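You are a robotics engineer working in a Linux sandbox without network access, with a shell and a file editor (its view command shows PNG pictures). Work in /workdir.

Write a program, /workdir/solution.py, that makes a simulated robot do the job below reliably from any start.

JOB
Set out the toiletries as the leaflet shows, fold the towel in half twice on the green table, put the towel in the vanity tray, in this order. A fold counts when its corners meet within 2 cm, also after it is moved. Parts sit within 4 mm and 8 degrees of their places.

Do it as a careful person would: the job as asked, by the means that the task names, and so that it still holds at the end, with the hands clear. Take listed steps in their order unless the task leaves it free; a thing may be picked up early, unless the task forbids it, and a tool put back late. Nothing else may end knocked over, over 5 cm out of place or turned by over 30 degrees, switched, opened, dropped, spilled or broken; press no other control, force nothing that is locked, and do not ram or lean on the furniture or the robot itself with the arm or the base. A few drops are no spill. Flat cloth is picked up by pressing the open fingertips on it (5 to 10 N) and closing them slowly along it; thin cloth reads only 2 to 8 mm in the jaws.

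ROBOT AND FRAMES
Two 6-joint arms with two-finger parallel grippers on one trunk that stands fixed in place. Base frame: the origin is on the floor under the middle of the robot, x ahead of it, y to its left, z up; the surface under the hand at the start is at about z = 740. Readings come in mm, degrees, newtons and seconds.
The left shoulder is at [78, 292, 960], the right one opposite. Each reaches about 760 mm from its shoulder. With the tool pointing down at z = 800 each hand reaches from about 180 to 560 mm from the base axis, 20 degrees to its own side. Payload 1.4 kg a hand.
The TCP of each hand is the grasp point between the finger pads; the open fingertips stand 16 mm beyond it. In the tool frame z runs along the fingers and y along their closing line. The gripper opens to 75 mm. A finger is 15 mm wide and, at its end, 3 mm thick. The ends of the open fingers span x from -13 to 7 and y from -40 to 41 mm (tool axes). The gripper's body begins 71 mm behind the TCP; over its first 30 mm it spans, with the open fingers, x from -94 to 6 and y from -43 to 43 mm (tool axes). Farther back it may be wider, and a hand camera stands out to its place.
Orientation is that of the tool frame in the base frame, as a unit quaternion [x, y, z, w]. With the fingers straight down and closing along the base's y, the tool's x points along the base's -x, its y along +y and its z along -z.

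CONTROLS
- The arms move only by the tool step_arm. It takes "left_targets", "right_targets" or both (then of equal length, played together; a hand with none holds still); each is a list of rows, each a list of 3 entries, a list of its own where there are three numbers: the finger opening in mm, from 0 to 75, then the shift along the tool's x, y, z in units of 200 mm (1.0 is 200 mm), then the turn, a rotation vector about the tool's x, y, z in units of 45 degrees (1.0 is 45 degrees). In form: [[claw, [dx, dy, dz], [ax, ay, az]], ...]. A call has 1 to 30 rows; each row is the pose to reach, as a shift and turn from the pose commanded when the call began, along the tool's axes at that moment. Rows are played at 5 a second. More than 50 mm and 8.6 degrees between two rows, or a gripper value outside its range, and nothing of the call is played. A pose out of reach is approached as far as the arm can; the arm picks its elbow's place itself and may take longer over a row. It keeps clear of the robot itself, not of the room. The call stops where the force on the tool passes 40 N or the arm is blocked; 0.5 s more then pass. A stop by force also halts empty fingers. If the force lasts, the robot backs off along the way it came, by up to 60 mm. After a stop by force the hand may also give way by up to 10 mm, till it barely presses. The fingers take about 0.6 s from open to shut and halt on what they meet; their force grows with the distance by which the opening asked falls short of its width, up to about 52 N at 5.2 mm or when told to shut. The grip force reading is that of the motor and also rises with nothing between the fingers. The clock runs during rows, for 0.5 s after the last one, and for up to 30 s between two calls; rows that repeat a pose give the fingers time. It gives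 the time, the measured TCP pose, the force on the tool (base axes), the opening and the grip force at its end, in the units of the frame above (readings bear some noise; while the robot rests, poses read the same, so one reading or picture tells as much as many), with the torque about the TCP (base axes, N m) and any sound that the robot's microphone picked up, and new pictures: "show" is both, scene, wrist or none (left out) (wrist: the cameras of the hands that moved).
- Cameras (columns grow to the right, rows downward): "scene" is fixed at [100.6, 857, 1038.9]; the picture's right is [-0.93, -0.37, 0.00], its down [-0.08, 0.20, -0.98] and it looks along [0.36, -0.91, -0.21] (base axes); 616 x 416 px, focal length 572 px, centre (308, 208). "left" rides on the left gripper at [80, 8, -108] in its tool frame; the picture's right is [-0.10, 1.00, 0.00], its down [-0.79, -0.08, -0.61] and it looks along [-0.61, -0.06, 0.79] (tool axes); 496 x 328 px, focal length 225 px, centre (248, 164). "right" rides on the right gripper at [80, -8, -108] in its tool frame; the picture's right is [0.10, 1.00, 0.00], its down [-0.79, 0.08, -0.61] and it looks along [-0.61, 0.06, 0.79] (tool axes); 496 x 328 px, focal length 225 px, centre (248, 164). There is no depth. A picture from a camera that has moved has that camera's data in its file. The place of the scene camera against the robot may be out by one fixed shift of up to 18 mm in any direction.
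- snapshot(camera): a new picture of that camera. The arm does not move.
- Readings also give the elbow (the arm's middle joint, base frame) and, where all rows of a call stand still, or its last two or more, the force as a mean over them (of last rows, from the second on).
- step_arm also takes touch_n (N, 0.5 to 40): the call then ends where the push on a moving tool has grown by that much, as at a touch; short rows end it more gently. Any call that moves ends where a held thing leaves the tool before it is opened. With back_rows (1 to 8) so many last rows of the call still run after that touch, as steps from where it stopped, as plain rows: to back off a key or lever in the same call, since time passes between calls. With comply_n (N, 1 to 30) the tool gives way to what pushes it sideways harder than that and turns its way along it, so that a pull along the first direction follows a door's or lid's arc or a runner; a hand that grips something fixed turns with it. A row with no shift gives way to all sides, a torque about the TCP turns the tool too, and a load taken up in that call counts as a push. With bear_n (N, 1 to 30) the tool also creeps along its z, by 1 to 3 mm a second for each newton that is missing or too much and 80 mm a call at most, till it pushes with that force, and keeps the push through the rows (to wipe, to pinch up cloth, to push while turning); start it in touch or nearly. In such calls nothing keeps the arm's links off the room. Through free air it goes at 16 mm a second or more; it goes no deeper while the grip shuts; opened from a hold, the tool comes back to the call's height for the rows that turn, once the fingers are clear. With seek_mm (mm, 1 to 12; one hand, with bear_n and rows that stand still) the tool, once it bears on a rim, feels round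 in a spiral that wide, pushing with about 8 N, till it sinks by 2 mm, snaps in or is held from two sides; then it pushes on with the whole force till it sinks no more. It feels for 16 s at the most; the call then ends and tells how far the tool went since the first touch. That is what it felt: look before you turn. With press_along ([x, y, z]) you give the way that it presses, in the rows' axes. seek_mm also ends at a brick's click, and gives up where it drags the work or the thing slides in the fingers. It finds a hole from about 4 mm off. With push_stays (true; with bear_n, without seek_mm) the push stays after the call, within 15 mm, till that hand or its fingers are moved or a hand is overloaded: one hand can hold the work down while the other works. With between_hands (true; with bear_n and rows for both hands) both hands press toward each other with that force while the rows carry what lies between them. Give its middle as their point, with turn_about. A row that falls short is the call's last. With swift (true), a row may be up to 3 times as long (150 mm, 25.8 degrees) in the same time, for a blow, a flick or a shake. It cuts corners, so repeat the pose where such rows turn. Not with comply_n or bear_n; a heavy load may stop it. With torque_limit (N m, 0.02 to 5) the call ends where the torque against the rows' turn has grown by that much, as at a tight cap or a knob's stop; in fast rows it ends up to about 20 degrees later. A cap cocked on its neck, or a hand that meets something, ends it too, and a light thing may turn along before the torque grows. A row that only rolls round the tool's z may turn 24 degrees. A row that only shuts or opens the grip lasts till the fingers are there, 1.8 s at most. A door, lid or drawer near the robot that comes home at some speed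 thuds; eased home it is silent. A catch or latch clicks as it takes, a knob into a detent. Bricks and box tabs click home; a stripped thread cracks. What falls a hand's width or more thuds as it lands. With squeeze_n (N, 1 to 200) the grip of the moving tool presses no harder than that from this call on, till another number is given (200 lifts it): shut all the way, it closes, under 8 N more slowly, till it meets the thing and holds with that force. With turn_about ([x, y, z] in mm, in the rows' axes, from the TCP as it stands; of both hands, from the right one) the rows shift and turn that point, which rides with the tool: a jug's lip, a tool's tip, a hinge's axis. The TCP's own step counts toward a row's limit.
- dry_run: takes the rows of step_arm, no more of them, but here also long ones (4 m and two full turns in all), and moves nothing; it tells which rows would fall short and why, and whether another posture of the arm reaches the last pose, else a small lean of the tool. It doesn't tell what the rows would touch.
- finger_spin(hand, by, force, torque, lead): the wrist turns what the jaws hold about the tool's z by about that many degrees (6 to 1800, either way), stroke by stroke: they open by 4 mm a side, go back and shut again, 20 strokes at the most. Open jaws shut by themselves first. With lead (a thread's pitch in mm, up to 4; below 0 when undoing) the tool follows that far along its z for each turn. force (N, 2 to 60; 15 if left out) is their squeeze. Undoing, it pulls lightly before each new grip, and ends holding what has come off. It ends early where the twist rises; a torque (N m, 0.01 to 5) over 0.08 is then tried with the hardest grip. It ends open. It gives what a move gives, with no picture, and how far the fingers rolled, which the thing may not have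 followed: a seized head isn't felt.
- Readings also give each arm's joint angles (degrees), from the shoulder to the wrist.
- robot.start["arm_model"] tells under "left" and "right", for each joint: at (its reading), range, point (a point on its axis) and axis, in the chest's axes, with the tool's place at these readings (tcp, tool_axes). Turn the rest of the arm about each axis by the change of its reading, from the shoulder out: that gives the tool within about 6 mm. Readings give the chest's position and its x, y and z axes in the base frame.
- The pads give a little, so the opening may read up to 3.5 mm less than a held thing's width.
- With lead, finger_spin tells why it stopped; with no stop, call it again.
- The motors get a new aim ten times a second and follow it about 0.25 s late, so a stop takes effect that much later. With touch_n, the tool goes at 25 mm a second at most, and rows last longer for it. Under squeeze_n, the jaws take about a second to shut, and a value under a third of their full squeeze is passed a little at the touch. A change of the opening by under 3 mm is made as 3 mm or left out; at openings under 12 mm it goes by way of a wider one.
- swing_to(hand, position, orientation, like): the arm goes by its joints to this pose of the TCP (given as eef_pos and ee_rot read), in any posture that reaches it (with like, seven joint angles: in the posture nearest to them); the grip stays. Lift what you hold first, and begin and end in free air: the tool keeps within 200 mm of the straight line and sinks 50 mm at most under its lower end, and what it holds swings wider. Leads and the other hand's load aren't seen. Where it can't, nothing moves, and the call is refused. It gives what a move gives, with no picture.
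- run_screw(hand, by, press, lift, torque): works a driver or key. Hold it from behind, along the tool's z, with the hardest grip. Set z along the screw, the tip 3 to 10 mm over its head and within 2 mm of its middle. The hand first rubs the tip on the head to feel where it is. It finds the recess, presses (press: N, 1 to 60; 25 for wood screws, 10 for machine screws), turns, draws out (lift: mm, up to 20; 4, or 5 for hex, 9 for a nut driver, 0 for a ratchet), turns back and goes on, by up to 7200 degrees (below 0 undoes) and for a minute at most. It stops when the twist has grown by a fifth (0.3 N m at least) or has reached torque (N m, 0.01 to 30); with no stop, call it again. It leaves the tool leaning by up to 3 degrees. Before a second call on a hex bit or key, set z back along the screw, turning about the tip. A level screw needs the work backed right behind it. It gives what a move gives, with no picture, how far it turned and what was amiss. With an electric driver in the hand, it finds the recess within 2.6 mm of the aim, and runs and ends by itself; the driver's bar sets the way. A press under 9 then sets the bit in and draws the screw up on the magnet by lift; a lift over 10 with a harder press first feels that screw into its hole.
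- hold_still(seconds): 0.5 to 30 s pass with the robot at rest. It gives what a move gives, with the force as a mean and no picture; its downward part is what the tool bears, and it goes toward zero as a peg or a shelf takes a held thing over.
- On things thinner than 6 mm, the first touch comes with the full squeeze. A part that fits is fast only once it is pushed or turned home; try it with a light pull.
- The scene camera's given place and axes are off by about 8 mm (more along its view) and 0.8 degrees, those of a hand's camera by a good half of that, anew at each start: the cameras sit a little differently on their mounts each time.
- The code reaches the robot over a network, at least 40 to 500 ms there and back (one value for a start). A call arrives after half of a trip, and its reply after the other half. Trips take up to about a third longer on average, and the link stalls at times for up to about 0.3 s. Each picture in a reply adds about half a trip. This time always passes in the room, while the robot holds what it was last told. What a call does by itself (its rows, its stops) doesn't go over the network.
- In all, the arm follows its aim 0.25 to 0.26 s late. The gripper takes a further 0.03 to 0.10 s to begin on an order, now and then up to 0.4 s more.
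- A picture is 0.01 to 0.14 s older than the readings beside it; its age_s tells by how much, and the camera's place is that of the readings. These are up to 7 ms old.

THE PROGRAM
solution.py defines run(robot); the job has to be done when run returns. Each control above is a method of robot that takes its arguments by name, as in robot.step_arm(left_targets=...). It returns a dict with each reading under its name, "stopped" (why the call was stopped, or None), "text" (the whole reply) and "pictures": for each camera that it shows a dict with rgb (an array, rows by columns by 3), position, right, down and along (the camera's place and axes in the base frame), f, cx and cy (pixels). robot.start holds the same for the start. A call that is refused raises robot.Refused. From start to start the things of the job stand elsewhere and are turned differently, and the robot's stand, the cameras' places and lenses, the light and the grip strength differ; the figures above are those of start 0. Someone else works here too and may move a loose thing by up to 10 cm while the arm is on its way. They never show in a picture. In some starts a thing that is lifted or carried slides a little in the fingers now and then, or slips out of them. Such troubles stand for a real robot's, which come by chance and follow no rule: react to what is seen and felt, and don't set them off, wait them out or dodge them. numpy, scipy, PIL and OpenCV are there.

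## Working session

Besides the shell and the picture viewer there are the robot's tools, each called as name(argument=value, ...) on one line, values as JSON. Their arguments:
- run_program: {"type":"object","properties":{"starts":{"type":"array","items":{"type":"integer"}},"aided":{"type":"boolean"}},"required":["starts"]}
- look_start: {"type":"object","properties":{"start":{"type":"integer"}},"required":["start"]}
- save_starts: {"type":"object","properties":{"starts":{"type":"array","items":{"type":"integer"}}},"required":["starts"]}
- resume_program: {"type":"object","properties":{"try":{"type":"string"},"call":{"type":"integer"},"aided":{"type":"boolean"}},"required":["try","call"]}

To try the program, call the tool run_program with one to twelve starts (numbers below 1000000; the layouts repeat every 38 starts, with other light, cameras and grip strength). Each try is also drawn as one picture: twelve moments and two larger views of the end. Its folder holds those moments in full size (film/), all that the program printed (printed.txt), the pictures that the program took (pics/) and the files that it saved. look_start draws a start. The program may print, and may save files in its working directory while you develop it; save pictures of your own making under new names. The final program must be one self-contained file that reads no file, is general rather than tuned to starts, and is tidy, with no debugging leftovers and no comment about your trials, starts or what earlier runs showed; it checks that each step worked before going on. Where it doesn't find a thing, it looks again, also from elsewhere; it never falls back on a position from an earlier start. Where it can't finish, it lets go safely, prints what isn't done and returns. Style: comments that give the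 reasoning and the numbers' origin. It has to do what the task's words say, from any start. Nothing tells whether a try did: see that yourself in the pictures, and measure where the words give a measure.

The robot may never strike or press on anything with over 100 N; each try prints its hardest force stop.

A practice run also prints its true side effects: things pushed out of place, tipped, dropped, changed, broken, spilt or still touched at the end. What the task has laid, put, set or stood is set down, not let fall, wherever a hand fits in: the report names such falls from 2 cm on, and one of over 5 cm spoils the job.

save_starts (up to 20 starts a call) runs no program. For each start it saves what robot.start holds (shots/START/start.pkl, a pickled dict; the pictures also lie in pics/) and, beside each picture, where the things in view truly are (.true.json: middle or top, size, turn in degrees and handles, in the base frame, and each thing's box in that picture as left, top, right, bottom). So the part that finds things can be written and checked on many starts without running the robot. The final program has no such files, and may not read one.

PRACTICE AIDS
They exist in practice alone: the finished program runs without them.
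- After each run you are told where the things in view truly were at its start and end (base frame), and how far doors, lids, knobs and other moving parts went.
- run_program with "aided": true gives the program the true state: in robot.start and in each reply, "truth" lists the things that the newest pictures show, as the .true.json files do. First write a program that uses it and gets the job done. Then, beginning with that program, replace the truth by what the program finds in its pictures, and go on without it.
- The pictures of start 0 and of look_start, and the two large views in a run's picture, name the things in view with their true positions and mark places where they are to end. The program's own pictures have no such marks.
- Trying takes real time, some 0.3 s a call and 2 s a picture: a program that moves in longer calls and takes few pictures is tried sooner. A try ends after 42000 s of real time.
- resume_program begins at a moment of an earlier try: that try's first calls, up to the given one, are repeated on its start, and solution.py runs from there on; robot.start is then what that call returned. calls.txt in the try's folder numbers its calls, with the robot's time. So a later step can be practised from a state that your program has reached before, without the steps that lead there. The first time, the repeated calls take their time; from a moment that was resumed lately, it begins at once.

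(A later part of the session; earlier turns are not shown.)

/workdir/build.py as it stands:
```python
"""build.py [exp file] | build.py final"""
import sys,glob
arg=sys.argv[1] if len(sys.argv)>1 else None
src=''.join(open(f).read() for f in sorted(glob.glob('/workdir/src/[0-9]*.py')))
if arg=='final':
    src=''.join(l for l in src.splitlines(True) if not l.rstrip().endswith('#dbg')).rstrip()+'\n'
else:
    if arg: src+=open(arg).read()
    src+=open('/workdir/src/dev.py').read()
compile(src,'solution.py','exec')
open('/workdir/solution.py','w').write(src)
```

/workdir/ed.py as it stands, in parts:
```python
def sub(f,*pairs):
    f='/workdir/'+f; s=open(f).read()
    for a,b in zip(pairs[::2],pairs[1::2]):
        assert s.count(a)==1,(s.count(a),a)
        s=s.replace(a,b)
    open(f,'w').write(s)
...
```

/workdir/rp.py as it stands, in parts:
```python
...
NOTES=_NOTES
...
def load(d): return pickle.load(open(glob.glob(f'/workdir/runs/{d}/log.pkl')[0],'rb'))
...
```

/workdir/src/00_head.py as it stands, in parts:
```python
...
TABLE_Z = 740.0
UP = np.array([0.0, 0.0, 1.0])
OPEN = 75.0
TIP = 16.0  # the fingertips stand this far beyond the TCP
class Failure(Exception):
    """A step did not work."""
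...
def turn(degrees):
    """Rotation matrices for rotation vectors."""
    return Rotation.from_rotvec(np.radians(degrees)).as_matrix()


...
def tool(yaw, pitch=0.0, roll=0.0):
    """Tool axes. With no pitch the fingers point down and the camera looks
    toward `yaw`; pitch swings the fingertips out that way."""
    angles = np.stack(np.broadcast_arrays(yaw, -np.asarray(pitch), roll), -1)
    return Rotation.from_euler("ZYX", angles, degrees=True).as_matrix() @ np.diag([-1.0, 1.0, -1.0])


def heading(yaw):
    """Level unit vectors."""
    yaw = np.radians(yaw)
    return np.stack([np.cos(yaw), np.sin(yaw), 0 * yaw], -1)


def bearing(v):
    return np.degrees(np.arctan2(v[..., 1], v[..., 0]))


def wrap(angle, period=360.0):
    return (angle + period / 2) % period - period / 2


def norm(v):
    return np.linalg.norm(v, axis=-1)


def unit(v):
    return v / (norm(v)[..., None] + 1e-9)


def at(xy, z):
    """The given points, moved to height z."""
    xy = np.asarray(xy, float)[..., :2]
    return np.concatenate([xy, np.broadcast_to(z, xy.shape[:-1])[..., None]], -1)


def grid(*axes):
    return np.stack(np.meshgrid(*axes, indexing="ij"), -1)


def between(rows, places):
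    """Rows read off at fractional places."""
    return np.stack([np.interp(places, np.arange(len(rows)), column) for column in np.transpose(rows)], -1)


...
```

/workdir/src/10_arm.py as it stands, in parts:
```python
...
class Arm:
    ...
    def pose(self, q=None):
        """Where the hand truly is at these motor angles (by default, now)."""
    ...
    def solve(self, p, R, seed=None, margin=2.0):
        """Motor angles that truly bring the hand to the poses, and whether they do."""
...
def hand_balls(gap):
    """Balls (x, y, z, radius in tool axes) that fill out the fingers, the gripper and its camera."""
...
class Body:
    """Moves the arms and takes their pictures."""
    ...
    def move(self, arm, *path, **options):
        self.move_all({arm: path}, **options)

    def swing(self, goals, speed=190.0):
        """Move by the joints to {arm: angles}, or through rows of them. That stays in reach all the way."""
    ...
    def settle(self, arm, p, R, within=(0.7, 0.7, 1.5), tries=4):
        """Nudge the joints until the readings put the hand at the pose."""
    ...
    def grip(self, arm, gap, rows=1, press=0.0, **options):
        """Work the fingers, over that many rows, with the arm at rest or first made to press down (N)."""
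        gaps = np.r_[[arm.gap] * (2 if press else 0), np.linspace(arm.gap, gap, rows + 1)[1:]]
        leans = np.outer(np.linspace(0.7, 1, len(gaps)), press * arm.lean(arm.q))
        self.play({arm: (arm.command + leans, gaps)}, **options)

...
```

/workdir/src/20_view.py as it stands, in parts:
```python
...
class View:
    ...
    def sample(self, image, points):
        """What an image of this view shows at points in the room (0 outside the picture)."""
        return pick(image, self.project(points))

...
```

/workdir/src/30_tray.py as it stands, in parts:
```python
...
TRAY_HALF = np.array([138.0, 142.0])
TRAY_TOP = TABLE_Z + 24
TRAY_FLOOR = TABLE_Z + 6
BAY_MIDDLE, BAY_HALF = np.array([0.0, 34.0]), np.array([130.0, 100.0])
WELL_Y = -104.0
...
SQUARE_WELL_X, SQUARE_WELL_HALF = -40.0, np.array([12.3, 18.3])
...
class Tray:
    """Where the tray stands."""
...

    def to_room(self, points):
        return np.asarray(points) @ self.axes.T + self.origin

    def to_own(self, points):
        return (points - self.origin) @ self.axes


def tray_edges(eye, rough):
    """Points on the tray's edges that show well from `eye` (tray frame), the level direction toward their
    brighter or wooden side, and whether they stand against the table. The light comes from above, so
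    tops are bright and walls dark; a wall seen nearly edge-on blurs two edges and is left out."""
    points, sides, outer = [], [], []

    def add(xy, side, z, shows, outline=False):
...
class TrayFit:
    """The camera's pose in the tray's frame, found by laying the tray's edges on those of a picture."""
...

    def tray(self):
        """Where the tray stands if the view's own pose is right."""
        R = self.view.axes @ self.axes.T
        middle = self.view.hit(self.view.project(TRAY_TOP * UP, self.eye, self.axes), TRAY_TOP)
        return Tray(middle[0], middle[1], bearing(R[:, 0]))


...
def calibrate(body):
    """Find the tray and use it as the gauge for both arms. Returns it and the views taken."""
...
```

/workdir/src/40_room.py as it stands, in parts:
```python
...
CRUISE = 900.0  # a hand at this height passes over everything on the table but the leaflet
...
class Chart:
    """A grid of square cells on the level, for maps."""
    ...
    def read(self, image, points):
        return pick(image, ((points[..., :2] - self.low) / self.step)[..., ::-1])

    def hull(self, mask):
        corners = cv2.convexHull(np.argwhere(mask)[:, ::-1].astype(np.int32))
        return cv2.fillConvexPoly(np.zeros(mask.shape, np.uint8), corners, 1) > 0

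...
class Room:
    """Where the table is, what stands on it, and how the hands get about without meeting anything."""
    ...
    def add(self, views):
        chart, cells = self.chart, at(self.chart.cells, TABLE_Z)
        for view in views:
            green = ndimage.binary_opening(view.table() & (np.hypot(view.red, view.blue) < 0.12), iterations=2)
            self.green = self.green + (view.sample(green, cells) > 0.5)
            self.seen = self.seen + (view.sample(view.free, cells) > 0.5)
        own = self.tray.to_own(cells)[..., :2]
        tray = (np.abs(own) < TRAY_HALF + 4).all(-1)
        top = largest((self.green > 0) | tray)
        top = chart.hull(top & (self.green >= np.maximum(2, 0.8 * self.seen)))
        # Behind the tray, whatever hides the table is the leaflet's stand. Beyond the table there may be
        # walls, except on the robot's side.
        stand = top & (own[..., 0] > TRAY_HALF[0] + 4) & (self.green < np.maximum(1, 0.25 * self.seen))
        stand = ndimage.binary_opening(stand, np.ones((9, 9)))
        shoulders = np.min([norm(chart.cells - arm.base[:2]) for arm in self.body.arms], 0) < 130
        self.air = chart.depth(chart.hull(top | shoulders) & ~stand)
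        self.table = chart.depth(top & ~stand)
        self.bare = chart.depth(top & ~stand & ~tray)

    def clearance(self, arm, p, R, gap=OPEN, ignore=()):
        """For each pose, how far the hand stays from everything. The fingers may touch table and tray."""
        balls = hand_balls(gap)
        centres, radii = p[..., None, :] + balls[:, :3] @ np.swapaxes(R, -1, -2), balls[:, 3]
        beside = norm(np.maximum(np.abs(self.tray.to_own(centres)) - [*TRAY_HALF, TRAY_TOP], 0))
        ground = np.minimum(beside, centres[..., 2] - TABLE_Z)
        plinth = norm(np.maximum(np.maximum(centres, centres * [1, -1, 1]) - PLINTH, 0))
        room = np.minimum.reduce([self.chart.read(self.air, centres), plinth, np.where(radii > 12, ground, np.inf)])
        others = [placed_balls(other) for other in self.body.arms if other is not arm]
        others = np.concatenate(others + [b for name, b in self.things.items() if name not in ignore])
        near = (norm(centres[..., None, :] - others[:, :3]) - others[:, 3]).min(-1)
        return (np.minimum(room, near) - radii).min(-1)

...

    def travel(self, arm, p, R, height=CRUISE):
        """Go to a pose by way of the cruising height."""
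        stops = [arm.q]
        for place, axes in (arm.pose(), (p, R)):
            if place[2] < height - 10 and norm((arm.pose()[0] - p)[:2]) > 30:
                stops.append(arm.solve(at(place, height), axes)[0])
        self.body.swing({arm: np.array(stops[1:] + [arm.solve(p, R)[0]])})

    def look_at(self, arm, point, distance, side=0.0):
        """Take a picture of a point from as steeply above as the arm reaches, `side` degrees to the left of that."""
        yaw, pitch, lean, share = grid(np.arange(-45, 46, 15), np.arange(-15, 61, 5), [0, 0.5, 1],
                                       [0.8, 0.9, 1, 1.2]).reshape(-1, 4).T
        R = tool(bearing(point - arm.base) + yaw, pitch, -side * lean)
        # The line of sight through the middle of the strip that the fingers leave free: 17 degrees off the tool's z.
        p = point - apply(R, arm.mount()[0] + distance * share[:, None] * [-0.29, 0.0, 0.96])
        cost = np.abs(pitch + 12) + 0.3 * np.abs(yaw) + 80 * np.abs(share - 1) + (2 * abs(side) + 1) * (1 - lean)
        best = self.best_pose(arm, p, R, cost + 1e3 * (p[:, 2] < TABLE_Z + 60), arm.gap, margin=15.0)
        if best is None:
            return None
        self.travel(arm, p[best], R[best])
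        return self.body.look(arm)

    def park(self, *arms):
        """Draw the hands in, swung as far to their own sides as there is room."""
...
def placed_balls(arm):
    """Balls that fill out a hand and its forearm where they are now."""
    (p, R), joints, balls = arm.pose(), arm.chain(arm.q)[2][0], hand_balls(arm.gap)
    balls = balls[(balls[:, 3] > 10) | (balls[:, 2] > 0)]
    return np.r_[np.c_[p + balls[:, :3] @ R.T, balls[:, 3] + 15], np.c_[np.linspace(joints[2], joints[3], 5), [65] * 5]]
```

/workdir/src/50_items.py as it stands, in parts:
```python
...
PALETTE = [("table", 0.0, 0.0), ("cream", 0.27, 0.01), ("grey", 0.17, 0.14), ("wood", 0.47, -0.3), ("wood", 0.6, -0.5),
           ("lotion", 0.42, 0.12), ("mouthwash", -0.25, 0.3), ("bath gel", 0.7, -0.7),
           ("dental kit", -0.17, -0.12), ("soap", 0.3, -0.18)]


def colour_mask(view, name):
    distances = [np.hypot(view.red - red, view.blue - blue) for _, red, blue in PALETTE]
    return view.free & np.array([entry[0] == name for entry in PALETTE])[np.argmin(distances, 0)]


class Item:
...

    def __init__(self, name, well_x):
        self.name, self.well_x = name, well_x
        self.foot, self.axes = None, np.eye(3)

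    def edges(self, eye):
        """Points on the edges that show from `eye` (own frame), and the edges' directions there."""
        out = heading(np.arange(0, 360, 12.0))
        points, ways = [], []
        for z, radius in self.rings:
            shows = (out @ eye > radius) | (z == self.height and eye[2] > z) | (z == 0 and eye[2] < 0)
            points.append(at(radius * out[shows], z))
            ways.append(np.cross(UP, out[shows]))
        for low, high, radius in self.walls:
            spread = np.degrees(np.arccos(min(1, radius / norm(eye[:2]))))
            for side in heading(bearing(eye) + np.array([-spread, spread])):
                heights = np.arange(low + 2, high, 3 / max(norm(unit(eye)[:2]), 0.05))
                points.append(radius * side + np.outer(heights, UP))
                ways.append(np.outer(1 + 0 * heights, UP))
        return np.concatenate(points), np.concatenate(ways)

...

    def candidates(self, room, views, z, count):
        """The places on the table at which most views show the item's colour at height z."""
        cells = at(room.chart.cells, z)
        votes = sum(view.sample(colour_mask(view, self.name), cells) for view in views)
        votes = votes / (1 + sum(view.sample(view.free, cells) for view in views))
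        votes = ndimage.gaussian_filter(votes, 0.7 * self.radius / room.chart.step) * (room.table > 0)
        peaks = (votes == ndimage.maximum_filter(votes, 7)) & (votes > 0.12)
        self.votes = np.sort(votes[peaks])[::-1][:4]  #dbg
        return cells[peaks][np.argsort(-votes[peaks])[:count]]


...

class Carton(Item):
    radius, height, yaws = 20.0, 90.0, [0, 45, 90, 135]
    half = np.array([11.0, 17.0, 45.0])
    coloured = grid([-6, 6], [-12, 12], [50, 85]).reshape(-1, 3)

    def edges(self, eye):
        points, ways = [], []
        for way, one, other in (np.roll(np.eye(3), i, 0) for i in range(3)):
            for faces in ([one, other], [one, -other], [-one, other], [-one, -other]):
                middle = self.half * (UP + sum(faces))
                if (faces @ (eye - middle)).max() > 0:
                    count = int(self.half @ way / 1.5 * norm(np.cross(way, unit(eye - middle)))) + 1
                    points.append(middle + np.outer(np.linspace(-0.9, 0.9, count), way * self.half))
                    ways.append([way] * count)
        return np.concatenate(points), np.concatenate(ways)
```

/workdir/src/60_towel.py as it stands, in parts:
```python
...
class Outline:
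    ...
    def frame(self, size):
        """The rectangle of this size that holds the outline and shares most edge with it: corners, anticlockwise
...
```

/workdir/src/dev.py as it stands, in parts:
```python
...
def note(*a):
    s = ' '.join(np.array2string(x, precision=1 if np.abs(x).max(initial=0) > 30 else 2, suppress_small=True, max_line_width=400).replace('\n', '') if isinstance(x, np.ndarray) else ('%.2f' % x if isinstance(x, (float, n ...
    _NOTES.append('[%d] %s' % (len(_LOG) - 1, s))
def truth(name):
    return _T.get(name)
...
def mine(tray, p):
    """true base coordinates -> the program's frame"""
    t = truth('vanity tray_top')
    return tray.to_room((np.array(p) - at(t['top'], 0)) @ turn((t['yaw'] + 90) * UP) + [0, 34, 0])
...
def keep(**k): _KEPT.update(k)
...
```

View /workdir/v/a.png

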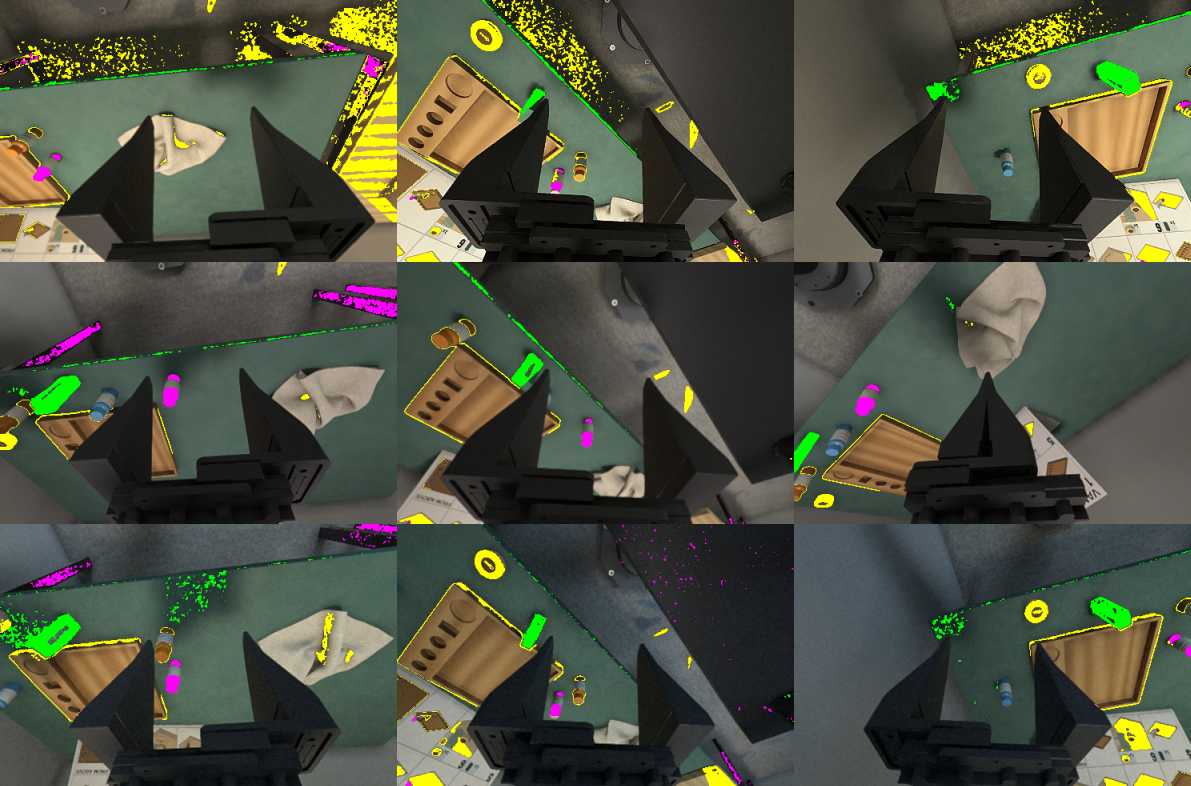

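```bash
cd /workdir && python3 - <<'E'
from ed import *
between('src/50_items.py','    def candidates(','class Carton','''    def candidates(self, room, views, points):
        """The few places on the table from which these points (offsets) best cover the item's colour."""
        cells = at(room.chart.cells, TABLE_Z)
        level = cells + points[:, 2].max() * UP
        votes = sum(view.sample(colour_mask(view, self.name), level) for view in views)
        votes = ndimage.gaussian_filter(votes / (1 + sum(view.sample(view.free, level) for view in views)), 0.7)
        votes = np.mean([room.chart.read(votes, cells + point) for point in points], 0) * (room.table > 0)
        peaks = (votes == ndimage.maximum_filter(votes, 7)) & (votes > max(0.15, 0.6 * votes.max()))
        return cells[peaks][np.argsort(-votes[peaks])[:5]]

    def find(self, room, views):
        """Search the views for the item, standing or else lying. True if it shows."""
        standing = [turn(yaw * UP) for yaw in self.yaws]
        lying = [turn(yaw * UP) @ turn([0, 90, 0]) for yaw in range(0, 360, 30)] if self.height > 40 else []
        for attitudes in (standing, lying):
            found = []
            for axes in attitudes:
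                lift = self.half[0] * (1 - axes[2, 2]) * UP
                for place in self.candidates(room, views, self.coloured @ axes.T + lift):
                    foot = at(place, room.tray.ground(place)) + lift
                    near = [view for view in views if view.sample(view.free, foot + self.coloured @ axes.T).min() > 0.9]
                    near = sorted(near, key=lambda view: norm(view.eye - foot))[:3]
                    if len(near) > 1:
                        found.append((*self.fit(near, foot, axes, np.array([4, 4, 4, 3, 3, 15]), 6), near))
            if found:
                _, foot, axes, near = max(found, key=lambda result: result[0])
                score, foot, axes = self.fit(near, foot, axes, np.array([2, 2, 3, 3, 3, 5]))
                note("find", self.name, "%.2f" % score, np.array(self.parts), foot, axes[:, 2], np.sort([f[0] for f in found])[::-1][:7])  #dbg
                if score > SURE:
                    self.rest(room.tray, near, foot, axes)
                    return True
        return False

    def rest(self, tray, views, foot, axes):
        """Take over a pose, refined in the knowledge that a thing which nearly stands on the ground does stand."""
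        if axes[2, 2] > 0.97 and abs(foot[2] - tray.ground(foot)) < 6:
            middle = foot + self.height / 2 * axes[:, 2]
            foot, axes = at(middle, tray.ground(foot)), turn(bearing(axes[:, 0]) * UP)
        score, foot, axes = self.fit(views, foot, axes, np.array([3, 3, 0.3, 0, 0, 4]))
        note("rest", self.name, "%.2f" % score, np.array(self.parts), foot, "off truth", off_truth(tray, self, foot, axes))  #dbg
        if score > SURE:
            self.foot, self.axes = foot, axes
        return score > SURE


class Bottle(Item):
    half, hold = np.array([15.0, 15.0, 39.0]), 46.0
    rings = [(0, 15), (20, 15), (51, 15), (56.5, 15), (62.5, 11.3), (77.5, 11.4)]  # foot, label, shoulder, cap
    walls = [(0, 56, 15), (62, 78, 11.3)]
    coloured = grid([-6, 6], [-6, 6], [65, 74]).reshape(-1, 3)


class Soap(Item):
    half, hold = np.array([23.0, 23.0, 10.0]), 18.0
    rings = [(1, 23), (19, 23), (20.3, 12.3)]  # foot, top, label
    walls = [(0, 20, 23)]
    coloured = at(17.5 * heading(np.arange(0, 360, 36)), 20)


''')
sub('src/50_items.py',
'''    radius, height, yaws = 20.0, 90.0, [0, 45, 90, 135]
    half = np.array([11.0, 17.0, 45.0])
''','''    half, hold = np.array([11.0, 17.0, 45.0]), 66.0
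    round, yaws = False, [0, 45, 90, 135]
''',
'''    def __init__(self, name, well_x):
        self.name, self.well_x = name, well_x
''','''    round, yaws = True, [0]

    def __init__(self, name, well_x, depth):
        self.name, self.seat = name, np.array([well_x, WELL_Y, TRAY_TOP - depth])
        self.height, self.radius = 2 * self.half[2], self.half[0] if self.round else norm(self.half[:2])
''',
'(z == self.height and eye[2] > z) | (z == 0 and eye[2] < 0)','(self.height - 2 < z < eye[2]) | (eye[2] < z < 2)',
'''("soap", 0.3, -0.18)]
''','''("soap", 0.3, -0.18)]
SURE = 0.3  # the least score of a true match
''')
sub('src/30_tray.py','''        return (points - self.origin) @ self.axes
''','''        return (points - self.origin) @ self.axes

    def ground(self, point):
        """The height on which a thing stands here, wells aside."""
        own = self.to_own(point)[:2]
        if (np.abs(own - BAY_MIDDLE) < BAY_HALF).all():
            return TRAY_FLOOR
        return TRAY_TOP if (np.abs(own) < TRAY_HALF).all() else TABLE_Z
''',
'''    def tray(self):
''','''    def to_room(self, points):
        """Where points of the tray lie as this camera, and so its hand, must reckon them."""
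        return self.view.eye + (points - self.eye) @ self.axes @ self.view.axes.T

    def tray(self):
''')
sub('src/40_room.py',
'''        self.air = chart.depth(chart.hull(top | shoulders) & ~stand)
''','''        self.air, self.stand = chart.depth(chart.hull(top | shoulders)), chart.depth(stand)
''',
'''ignore=()):
        """For each pose, how far the hand stays from everything. The fingers may touch table and tray."""
        balls = hand_balls(gap)
''','''ignore=(), load=np.zeros((0, 4))):
        """For each pose, how far the hand and its load stay from everything. The fingers may touch table and tray."""
        balls = np.r_[hand_balls(gap), load]
''',
'''        room = np.minimum.reduce([self.chart.read(self.air, centres), plinth, np.where(radii > 12, ground, np.inf)])
''','''        stand = -self.chart.read(self.stand, centres - 0.4 * (centres[..., 2:] - TABLE_Z) * self.tray.axes[:, 0])  # it leans back
        room = np.minimum.reduce([self.chart.read(self.air, centres), stand, plinth, np.where(radii > 12, ground, np.inf)])
''')
between('src/40_room.py','    def travel(','    def look_at','''    def travel(self, arm, p, R, heights=(CRUISE,), **what):
        """Go to a pose: up, across at the lowest of the heights at which the way is clear, and down."""
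        here, goal = arm.pose(), arm.solve(p, R)[0]
        for height in heights:
            ends = [arm.solve(at(place, height), axes, q)[0] if place[2] < height and norm((here[0] - p)[:2]) > 30 else q
                    for place, axes, q in ((*here, arm.q), (p, R, goal))]
            if self.clearance(arm, *arm.pose(np.linspace(*ends, 30)[2:-2]), arm.gap, **what).min() > 8:
                break
        if norm(arm.pose(ends[0])[0] - here[0]) > 8:
            self.body.move(arm, arm.pose(ends[0]))
        self.body.swing({arm: np.array([ends[1], goal])})

''')
E
cat > src/55_setout.py <<'E'
# ---------------------------------------------------------------- setting out the toiletries

PAD = np.array([0.0, 0.0, 10.0])  # the point between the pads that is put on an item's axis (tool axes)
PITCHES, SPINS = np.arange(-45, 56, 5.0), np.arange(0, 360, 15.0)
GRASPS = tool(SPINS, PITCHES[:, None]).reshape(len(PITCHES), len(SPINS), 3, 3) if False else np.array([tool(SPINS, pitch) for pitch in PITCHES])
SQUEEZE = 14.0  # many times their weight, and gentle enough for the carton


class Toiletries:
    """Puts the five items into their wells, in the leaflet's order."""

    def __init__(self, room, views):
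        self.room, self.body = room, room.body
        self.items = [Bottle("lotion", 110, 18), Bottle("mouthwash", 60, 18), Bottle("bath gel", 10, 18),
                      Carton("dental kit", SQUARE_WELL_X, 18), Soap("soap", -100, 8)]
        missing = [item for item in self.items if not item.find(room, views)]
        self.chart_items()
        for item in missing:
            self.search(item)

    def chart_items(self):
        self.room.things = {item.name: item.balls(item.foot, item.axes) for item in self.items if item.foot is not None}

    def search(self, item):
        """Look where the item was last, and then all over the table, until it shows."""
        room, views = self.room, []
        spots = list(room.tray.to_room(at([[-120, 0], [-100, -220], [-100, 230], [60, -60], [-60, 450]], TABLE_Z)))
        if item.foot is not None:
            spots = [at(item.foot, TABLE_Z)] + sorted(spots, key=lambda spot: norm(spot - item.foot))
        for spot in spots:
            views += self.look(spot)
            if item.find(room, views):
                return self.chart_items()
        raise Failure("the %s was not found" % item.name)

    def look(self, spot):
        arm = min(self.body.arms, key=lambda arm: norm(arm.base - spot))
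        self.make_way(arm)
        if arm.gap:
            self.body.move(arm, (at(arm.pose()[0], max(CRUISE, arm.pose()[0][2])), arm.pose()[1]))
            self.body.grip(arm, 0)
        return list(filter(None, (self.room.look_at(arm, spot, 340, side) for side in (-15, 15))))

    def make_way(self, arm):
        self.room.park(*[other for other in self.body.arms if other is not arm])

    def grasp(self, item, foot, axes, grasps):
        """Hand poses for grasps given in the item's frame."""
        R = axes @ grasps
        p = foot + item.hold * axes[:, 2] - R @ PAD
        lowest = (p[..., 2:] + R[..., 2, :] @ np.array([[7, 0, TIP], [-13, 0, TIP]]).T).min(-1)
        return p + np.maximum(self.room.tray.ground(foot + item.hold * axes[:, 2]) + 1 - lowest, 0)[..., None] * UP, R

    def costs(self, arm, item, foot, axes):
        """What each grasp costs on the item in this pose; infinite where it is not possible."""
        p, R = self.grasp(item, foot, axes, GRASPS)
        aside = np.abs(wrap(bearing(R[..., 1]) - 90 - bearing(p - arm.base)))
        down = np.degrees(np.arccos(np.clip(-R[..., 2, 2], -1, 1)))
        # The fingers must close on the level, or they would tip the item.
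        worth = (np.abs(R[..., 2, 1]) < 0.15) & (aside < 110) & (down < 60) & (norm(p - arm.base) < 760)
        costs = np.full(worth.shape, np.inf)
        if worth.any():
            clear = self.room.clearance(arm, p[worth], R[worth], 2 * item.half[1] + 18, [item.name, "arms"])
            costs[worth] = np.where(clear > 3, 3 * np.maximum(14 - clear, 0) + (0.4 * down + 0.002 * aside ** 2)[worth], np.inf)
        for lift in (0, 45):
            possible = np.isfinite(costs)
            if possible.any():
                costs[possible] += np.where(arm.solve(p[possible] + lift * UP, R[possible], margin=4.0)[1], 0, np.inf)
        return costs

    def plan(self, item):
        """The next move: arm, grasp, and the pose in which to set the item down. That is its well if one grasp
        suits both ends. Else it is a place in the towel's compartment, where the item can be gripped anew."""
        tray = self.room.tray

        def tables(foot, axes):
            return np.array([self.costs(arm, item, foot, axes) for arm in self.body.arms])

        def link(first, second):
            """Costs over [arm, pitch, spin] and over the item's turn on arrival, in steps of the spins."""
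            costs = first[..., None] + np.stack([np.roll(second, -step, 2) for step in range(len(SPINS))], -1)
            return costs if item.round else np.where(SPINS[:, None] % 90 == 0, costs, np.inf)

        seat = tray.to_room(item.seat)
        here, well = tables(item.foot, item.axes), tables(seat, tray.axes)
        fits = np.where(item.round | (SPINS % 180 == 0), 0, np.inf)
        options = [(link(here, well) + fits, seat)]
        if options[0][0].min() > 75:
            for stage in tray.to_room(at(grid([-80, -15, 50], [-15, 75]).reshape(-1, 2), TRAY_FLOOR)):
                staged = tables(stage, tray.axes)
                onward = [(link(np.roll(staged, -step, 2), well) + fits).min() for step in range(len(SPINS))]
                options.append((link(here, staged) + onward + 30, stage))
        costs, goal = min(options, key=lambda option: option[0].min())
        if not np.isfinite(costs.min()):
            raise Failure("the %s cannot be brought to its well" % item.name)
        arm, pitch, spin, step = np.unravel_index(costs.argmin(), costs.shape)
        note("plan", item.name, self.body.arms[arm].name, "pitch", PITCHES[pitch], "yaws", wrap(SPINS[spin] + bearing(item.axes[:, 0])), wrap(SPINS[spin] + SPINS[step]), "cost", costs.min(), "direct" if goal is seat else tray.to_own(goal))  #dbg
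        return self.body.arms[arm], GRASPS[pitch, spin], goal, tray.axes @ turn(SPINS[step] * UP)

    def pick_up(self, arm, item, grasp):
        """Grip the item. Returns its pose in the tool's frame."""
        body, tray = self.body, self.room.tray
        width = 2 * (item.half[0] if item.round else np.abs(grasp[:, 1]) @ item.half)
        p, R = self.grasp(item, item.foot, item.axes, grasp)
        self.make_way(arm)
        self.room.travel(arm, at(p, TABLE_Z + 125), R)
        body.grip(arm, width + 18)
        views = []
        for _ in range(2):  # look from above it, and again with the fingers around it: it may have been moved
            views.append(body.look(arm))
            axes = item.axes
            if not item.rest(tray, views[-1:], item.foot, item.axes):
                raise Failure("the %s is no longer where it was" % item.name)
            if len(views) == 1:
                p, R = self.grasp(item, item.foot, axes if item.round else item.axes, grasp)
                body.move(arm, (p + 45 * UP, R), (p, R), speed=90)
                body.settle(arm, p, R, (1.2, 1.2, 1.2), 2)
        item.rest(tray, views, item.foot, item.axes)
        body.grip(arm, 0, squeeze_n=SQUEEZE)
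        body.grip(arm, 0, rows=2)
        note("gripped", item.name, arm.opening, width, "hand off", (arm.pose()[0] - p) @ R)  #dbg
        if not -5 < arm.opening - width < 3:
            raise Failure("the %s was not gripped" % item.name)
        p, R = arm.pose()
        foot, axes = (item.foot - p) @ R, R.T @ item.axes
        # The pads centre the item and square it to themselves.
        across = unit(np.array([0, 1, 0]) - axes[1, 2] * axes[:, 2]) if item.round else axes @ np.round(axes[1])
        axes, held = align(across, [0, 1, 0]) @ axes, (foot + item.hold * axes[:, 2]) * [1, 0, 1]
        return held - item.hold * axes[:, 2], axes

    def hand_for(self, item, held, foot, R):
        """The hand's pose, near the axes R, that stands the held item at `foot`."""
        R = align(R @ held[1][:, 2], UP) @ R
        return foot - R @ held[0], R

    def aim(self, arm, item, held):
        """Measure in one picture how the item sits in the fingers and where its well's mouth is."""
        tray, view = self.room.tray, self.body.look(arm)
        p, R = arm.pose(view.q)
        guess = p + R @ held[0], R @ held[1]
        same = item.fit([view], *guess, np.array([0.6, 0.6, 0.4, 0.5, 0.5, 0.5]))
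        slid = item.fit([view], *guess, np.array([4, 4, 4, 6, 6, 2]), 12)
        score, foot, axes = slid if slid[0] > 1.1 * same[0] else same
        fit = TrayFit(view, tray, (8, 6, 4, 2.5, 2), trust=0.4)
        mouth = fit.to_room(at(item.seat, TRAY_TOP))
        note("aim same %.2f" % same[0], same[1] - guess[0], "slid %.2f" % slid[0], slid[1] - guess[0], np.degrees(slid[2][:2, 2] - guess[1][:2, 2]), "tray", fit.count, fit.wells, fit.good, mouth - tray.to_room(at(item.seat, TRAY_TOP)), "off truth", off_truth(tray, item, foot - mouth + tray.to_room(at(item.seat, TRAY_TOP)), axes))  #dbg
        return ((foot - p) @ R, R.T @ axes), mouth

    def insert(self, arm, item, held, R):
        body, tray, depth = self.body, self.room.tray, TRAY_TOP - item.seat[2]
        held, mouth = self.aim(arm, item, held)
        for ahead, aside in ((0, 0), (0, 0), (-1.7, 0), (1.7, 0), (0, 1.5), (0, -1.5), (-3.2, 0), (3.2, 0)):
            if not item.round:
                R = turn(wrap(tray.yaw - bearing(R @ held[1][:, 0]), 180) * UP) @ R
            p, R = self.hand_for(item, held, mouth + ahead * np.cross(R[:, 1], UP) + aside * R[:, 1], R)
            body.move(arm, (p + 12 * UP, R), (p + 4 * UP, R), speed=30)
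            note("  above", arm.pose()[0] - p)  #dbg
            body.settle(arm, p + 3 * UP, R, (0.5, 0.5, 2.0))
            note("  settled", arm.pose()[0] - p)  #dbg
            body.move(arm, (p - depth * UP, R), speed=25)
            note("  lowered", arm.pose()[0] - p)  #dbg
            body.grip(arm, 0, press=2.5)
            note("  pressed", arm.pose()[0] - p)  #dbg
            if arm.pose()[0][2] < p[2] - depth + 3.5:
                return
            self.aim(arm, item, held)  #dbg
            body.move(arm, (p + 10 * UP, R), speed=40)
            held, mouth = self.aim(arm, item, held)
        raise Failure("the %s does not go into its well" % item.name)

    def release(self, arm, item):
        p, R = arm.pose()
        self.body.move(arm, (p, R))  # takes off the pressure, which would push the freed hand down
        self.body.grip(arm, min(arm.opening + 18, OPEN), rows=2)
        self.body.move(arm, (at(p, max(p[2], TABLE_Z + 130)), R), speed=100)

    def bring(self, item):
        """One move of the item. True if it then stands in its well."""
        arm, grasp, goal, axes = self.plan(item)
        tray = self.room.tray
        to_well = norm(goal - tray.to_room(item.seat)) < 1
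        try:
            held = self.pick_up(arm, item, grasp)
            p, R = self.hand_for(item, held, at(goal, TRAY_TOP + 14), axes @ grasp)
            self.room.travel(arm, p, R, p[2] + np.array([4, 30, 70, 90]), ignore=[item.name], load=item.balls(*held))
            item.foot, item.axes = goal, axes
            if to_well:
                self.insert(arm, item, held, R)
            else:
                self.body.move(arm, self.hand_for(item, held, goal - 2 * UP, R), speed=40)
        except Failure as trouble:
            note("TROUBLE", trouble)  #dbg
            self.release(arm, item)
            self.search(item)
            return False
        self.release(arm, item)
        score, foot, axes = item.fit([self.body.look(arm)], goal, axes, np.array([2, 2, 0.3, 0, 0, 4]))
        note("placed", item.name, "%.2f" % score, np.array(item.parts), foot - goal, "truth", -off_truth(tray, item, goal, tray.axes))  #dbg
        item.foot, item.axes = foot, axes
        self.chart_items()
        return to_well

    def set_out(self):
        for item in self.items:
            if not any(self.bring(item) for _ in range(5)):
                raise Failure("the %s is not in its well" % item.name)


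E
python3 - <<'E'
from ed import *
sub('src/55_setout.py',"GRASPS = tool(SPINS, PITCHES[:, None]).reshape(len(PITCHES), len(SPINS), 3, 3) if False else ","GRASPS = ")
sub('src/00_head.py','''def heading(yaw):''','''def align(a, b):
    """The smallest rotation that turns the unit vector a into b."""
    axis = np.cross(a, b)
    return turn(unit(axis) * np.degrees(np.arctan2(norm(axis), np.dot(a, b))))


def heading(yaw):''')
sub('src/40_room.py','''        others = [placed_balls(other) for other in self.body.arms if other is not arm]
        others = np.concatenate(others + [b for name, b in self.things.items() if name not in ignore])
        near = (norm(centres[..., None, :] - others[:, :3]) - others[:, 3]).min(-1)
''','''        things = dict(self.things, arms=placed_balls(self.body.left if arm is self.body.right else self.body.right))
        others = np.concatenate([load[:0]] + [b for name, b in things.items() if name not in ignore])
        near = (norm(centres[..., None, :] - others[:, :3]) - others[:, 3]).min(-1, initial=np.inf)
''')
E
cat >> src/dev.py <<'E'
_NAMES = {'lotion': 'lotion bottle', 'mouthwash': 'mouthwash bottle', 'bath gel': 'bath gel bottle', 'dental kit': 'dental kit', 'soap': 'wrapped soap'}
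def off_truth(tray, item, foot, axes):
    """centre minus true centre, yaw minus true yaw, true tilt"""
    t = truth(_NAMES[item.name])
    if not t or not truth('vanity tray_top'): return np.zeros(0)
    return np.r_[foot + item.height / 2 * axes[:, 2] - mine(tray, t['centre']), 0 if item.round else wrap(bearing(axes[:, 1]) - t['yaw'], 180), t['tilt']].round(1)
E
cat > pl0.py <<'E'
"""plan feasibility on all layouts from the true places"""
from rp import *
import rp,json,time
for S in map(int,sys.argv[1:]):
    start=pickle.load(open(f'shots/{S}/start.pkl','rb')); T={}
    for f in glob.glob(f'shots/{S}/pics/*.true.json')+glob.glob(f'shots/{S}/*.true.json'):
        j=json.load(open(f))
        for t in (j if isinstance(j,list) else j.get('things') or sum((v for v in j.values() if isinstance(v,list)),[])): T[t['name']+('_top' if 'top' in t else '')]=t
    class Rb: pass
    Rb.start=start; body=Body(Rb)
    t=T['vanity tray']; tray=Tray(*t['centre'][:2],wrap(t['yaw']+90,180))
    room=Room.__new__(Room); room.body=body; room.tray=tray; room.chart=c=Chart([-400,-850],[1300,1300],5.); own=tray.to_own(at(c.cells,0.))
    room.air=c.depth((own[...,1]>-345)&(own[...,0]<460)); room.stand=c.depth((own[...,0]>150)&(own[...,1]>-160))
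    X=Toiletries.__new__(Toiletries); X.room=room; X.body=body
    X.items=[Bottle("lotion", 110, 18), Bottle("mouthwash", 60, 18), Bottle("bath gel", 10, 18),Carton("dental kit", -40, 18), Soap("soap", -100, 8)]
    for it in X.items:
        t=T[rp._NAMES[it.name]]; it.foot=at(t['centre'],740.); it.axes=turn((t['yaw']-90)*UP)
    out=[];t0=time.time()
    for it in X.items:
        for k in range(3):
            X.chart_items()
            try: arm,g,goal,axes=X.plan(it)
            except Failure as e: out.append('FAIL'); it.foot,it.axes=tray.to_room(it.seat),tray.axes; break
            w=NOTES[-1].split(); i=w.index('pitch'); out.append('%s%d(%d)'%(w[i-1][0],float(w[i+1]),float(w[i+6]))+('' if 'direct' in w else '>'))
            it.foot,it.axes=goal,axes
            if 'direct' in w: break
    print(S,tray.origin[:2],' '.join(out).replace('> ','>'),'%.0fs'%(time.time()-t0),flush=True)
E
(python3 pl0.py $(seq 0 18) > /tmp/p1 2>&1 &  python3 pl0.py $(seq 19 37) > /tmp/p2 2>&1; wait); cat /tmp/p1 /tmp/p2
```

```text
0 [ 520. -125.] r25(20) r30(24) r5(4) r10(10) r10(8) 1s
1 [ 620. -125.] r50(40) r35(28) r25(20) r15(13) r10(37) 1s
2 [ 420. -175.] r10(8) r5(4) r5(4) r0(3) r10(15) 1s
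3 [ 570. -175.] r35(28) r25(20) r30(24) r5(4) r10(8) 1s
4 [ 570. -225.] r35(31) r25(20) r15(12) r5(12) r10(8) 1s
5 [ 570. -175.] r35(30) r25(20) r15(13) r5(4) r10(8) 1s
6 [ 570. -175.] r35(28) r25(20) r15(12) r5(13) r10(8) 1s
7 [ 570. -175.] r35(28) r25(20) r15(12) r5(4) r10(8) 1s
8 [470. -75.] r20(17) r5(4) r0(3) r5(10) r10(9) 1s
9 [ 420. -225.] r10(8) r5(4) r0(1) r0(7) r35(37) 1s
10 [ 570. -225.] r35(28) r25(20) r15(12) r10(9) r10(8) 1s
11 [ 520. -225.] r25(20) r15(13) r0(1) r0(1) r10(8) 1s
12 [ 470. -275.] r15(12) r15(12) r0(2) r0(0) r10(10) 1s
13 [ 470. -125.] r15(12) r5(4) r0(1) r0(0) r10(8) 1s
14 [ 520. -225.] r25(20) r15(12) r0(1) r0(2) r10(8) 1s
15 [ 570. -175.] r40(32) r25(20) r15(12) r5(13) r10(8) 1s
16 [ 470. -175.] r15(12) r15(12) r0(1) r0(2) r10(13) 1s
17 [420. -75.] r15(12) r0(2) r20(16) r0(1) r10(14) 1s
18 [ 520. -225.] r25(20) r15(12) r0(1) r-25(77)>r0(8) r10(8) 2s
Traceback (most recent call last):
  File "/workdir/pl0.py", line 11, in <module>
    t=T['vanity tray']; tray=Tray(*t['centre'][:2],wrap(t['yaw']+90,180))
      ~^^^^^^^^^^^^^^^
KeyError: 'vanity tray'
```

```bash
cd /workdir && cat > exp/e10.py <<'E'
def run(robot):
    body = Body(robot); keep(body=body)
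    tray, views = calibrate(body)
    room = Room(body, tray, views); keep(tray=tray, room=room)
    X = Toiletries(room, views)
    X.set_out()
    room.park(*body.arms)
E
python3 build.py exp/e10.py
```

```text
(no output)
```

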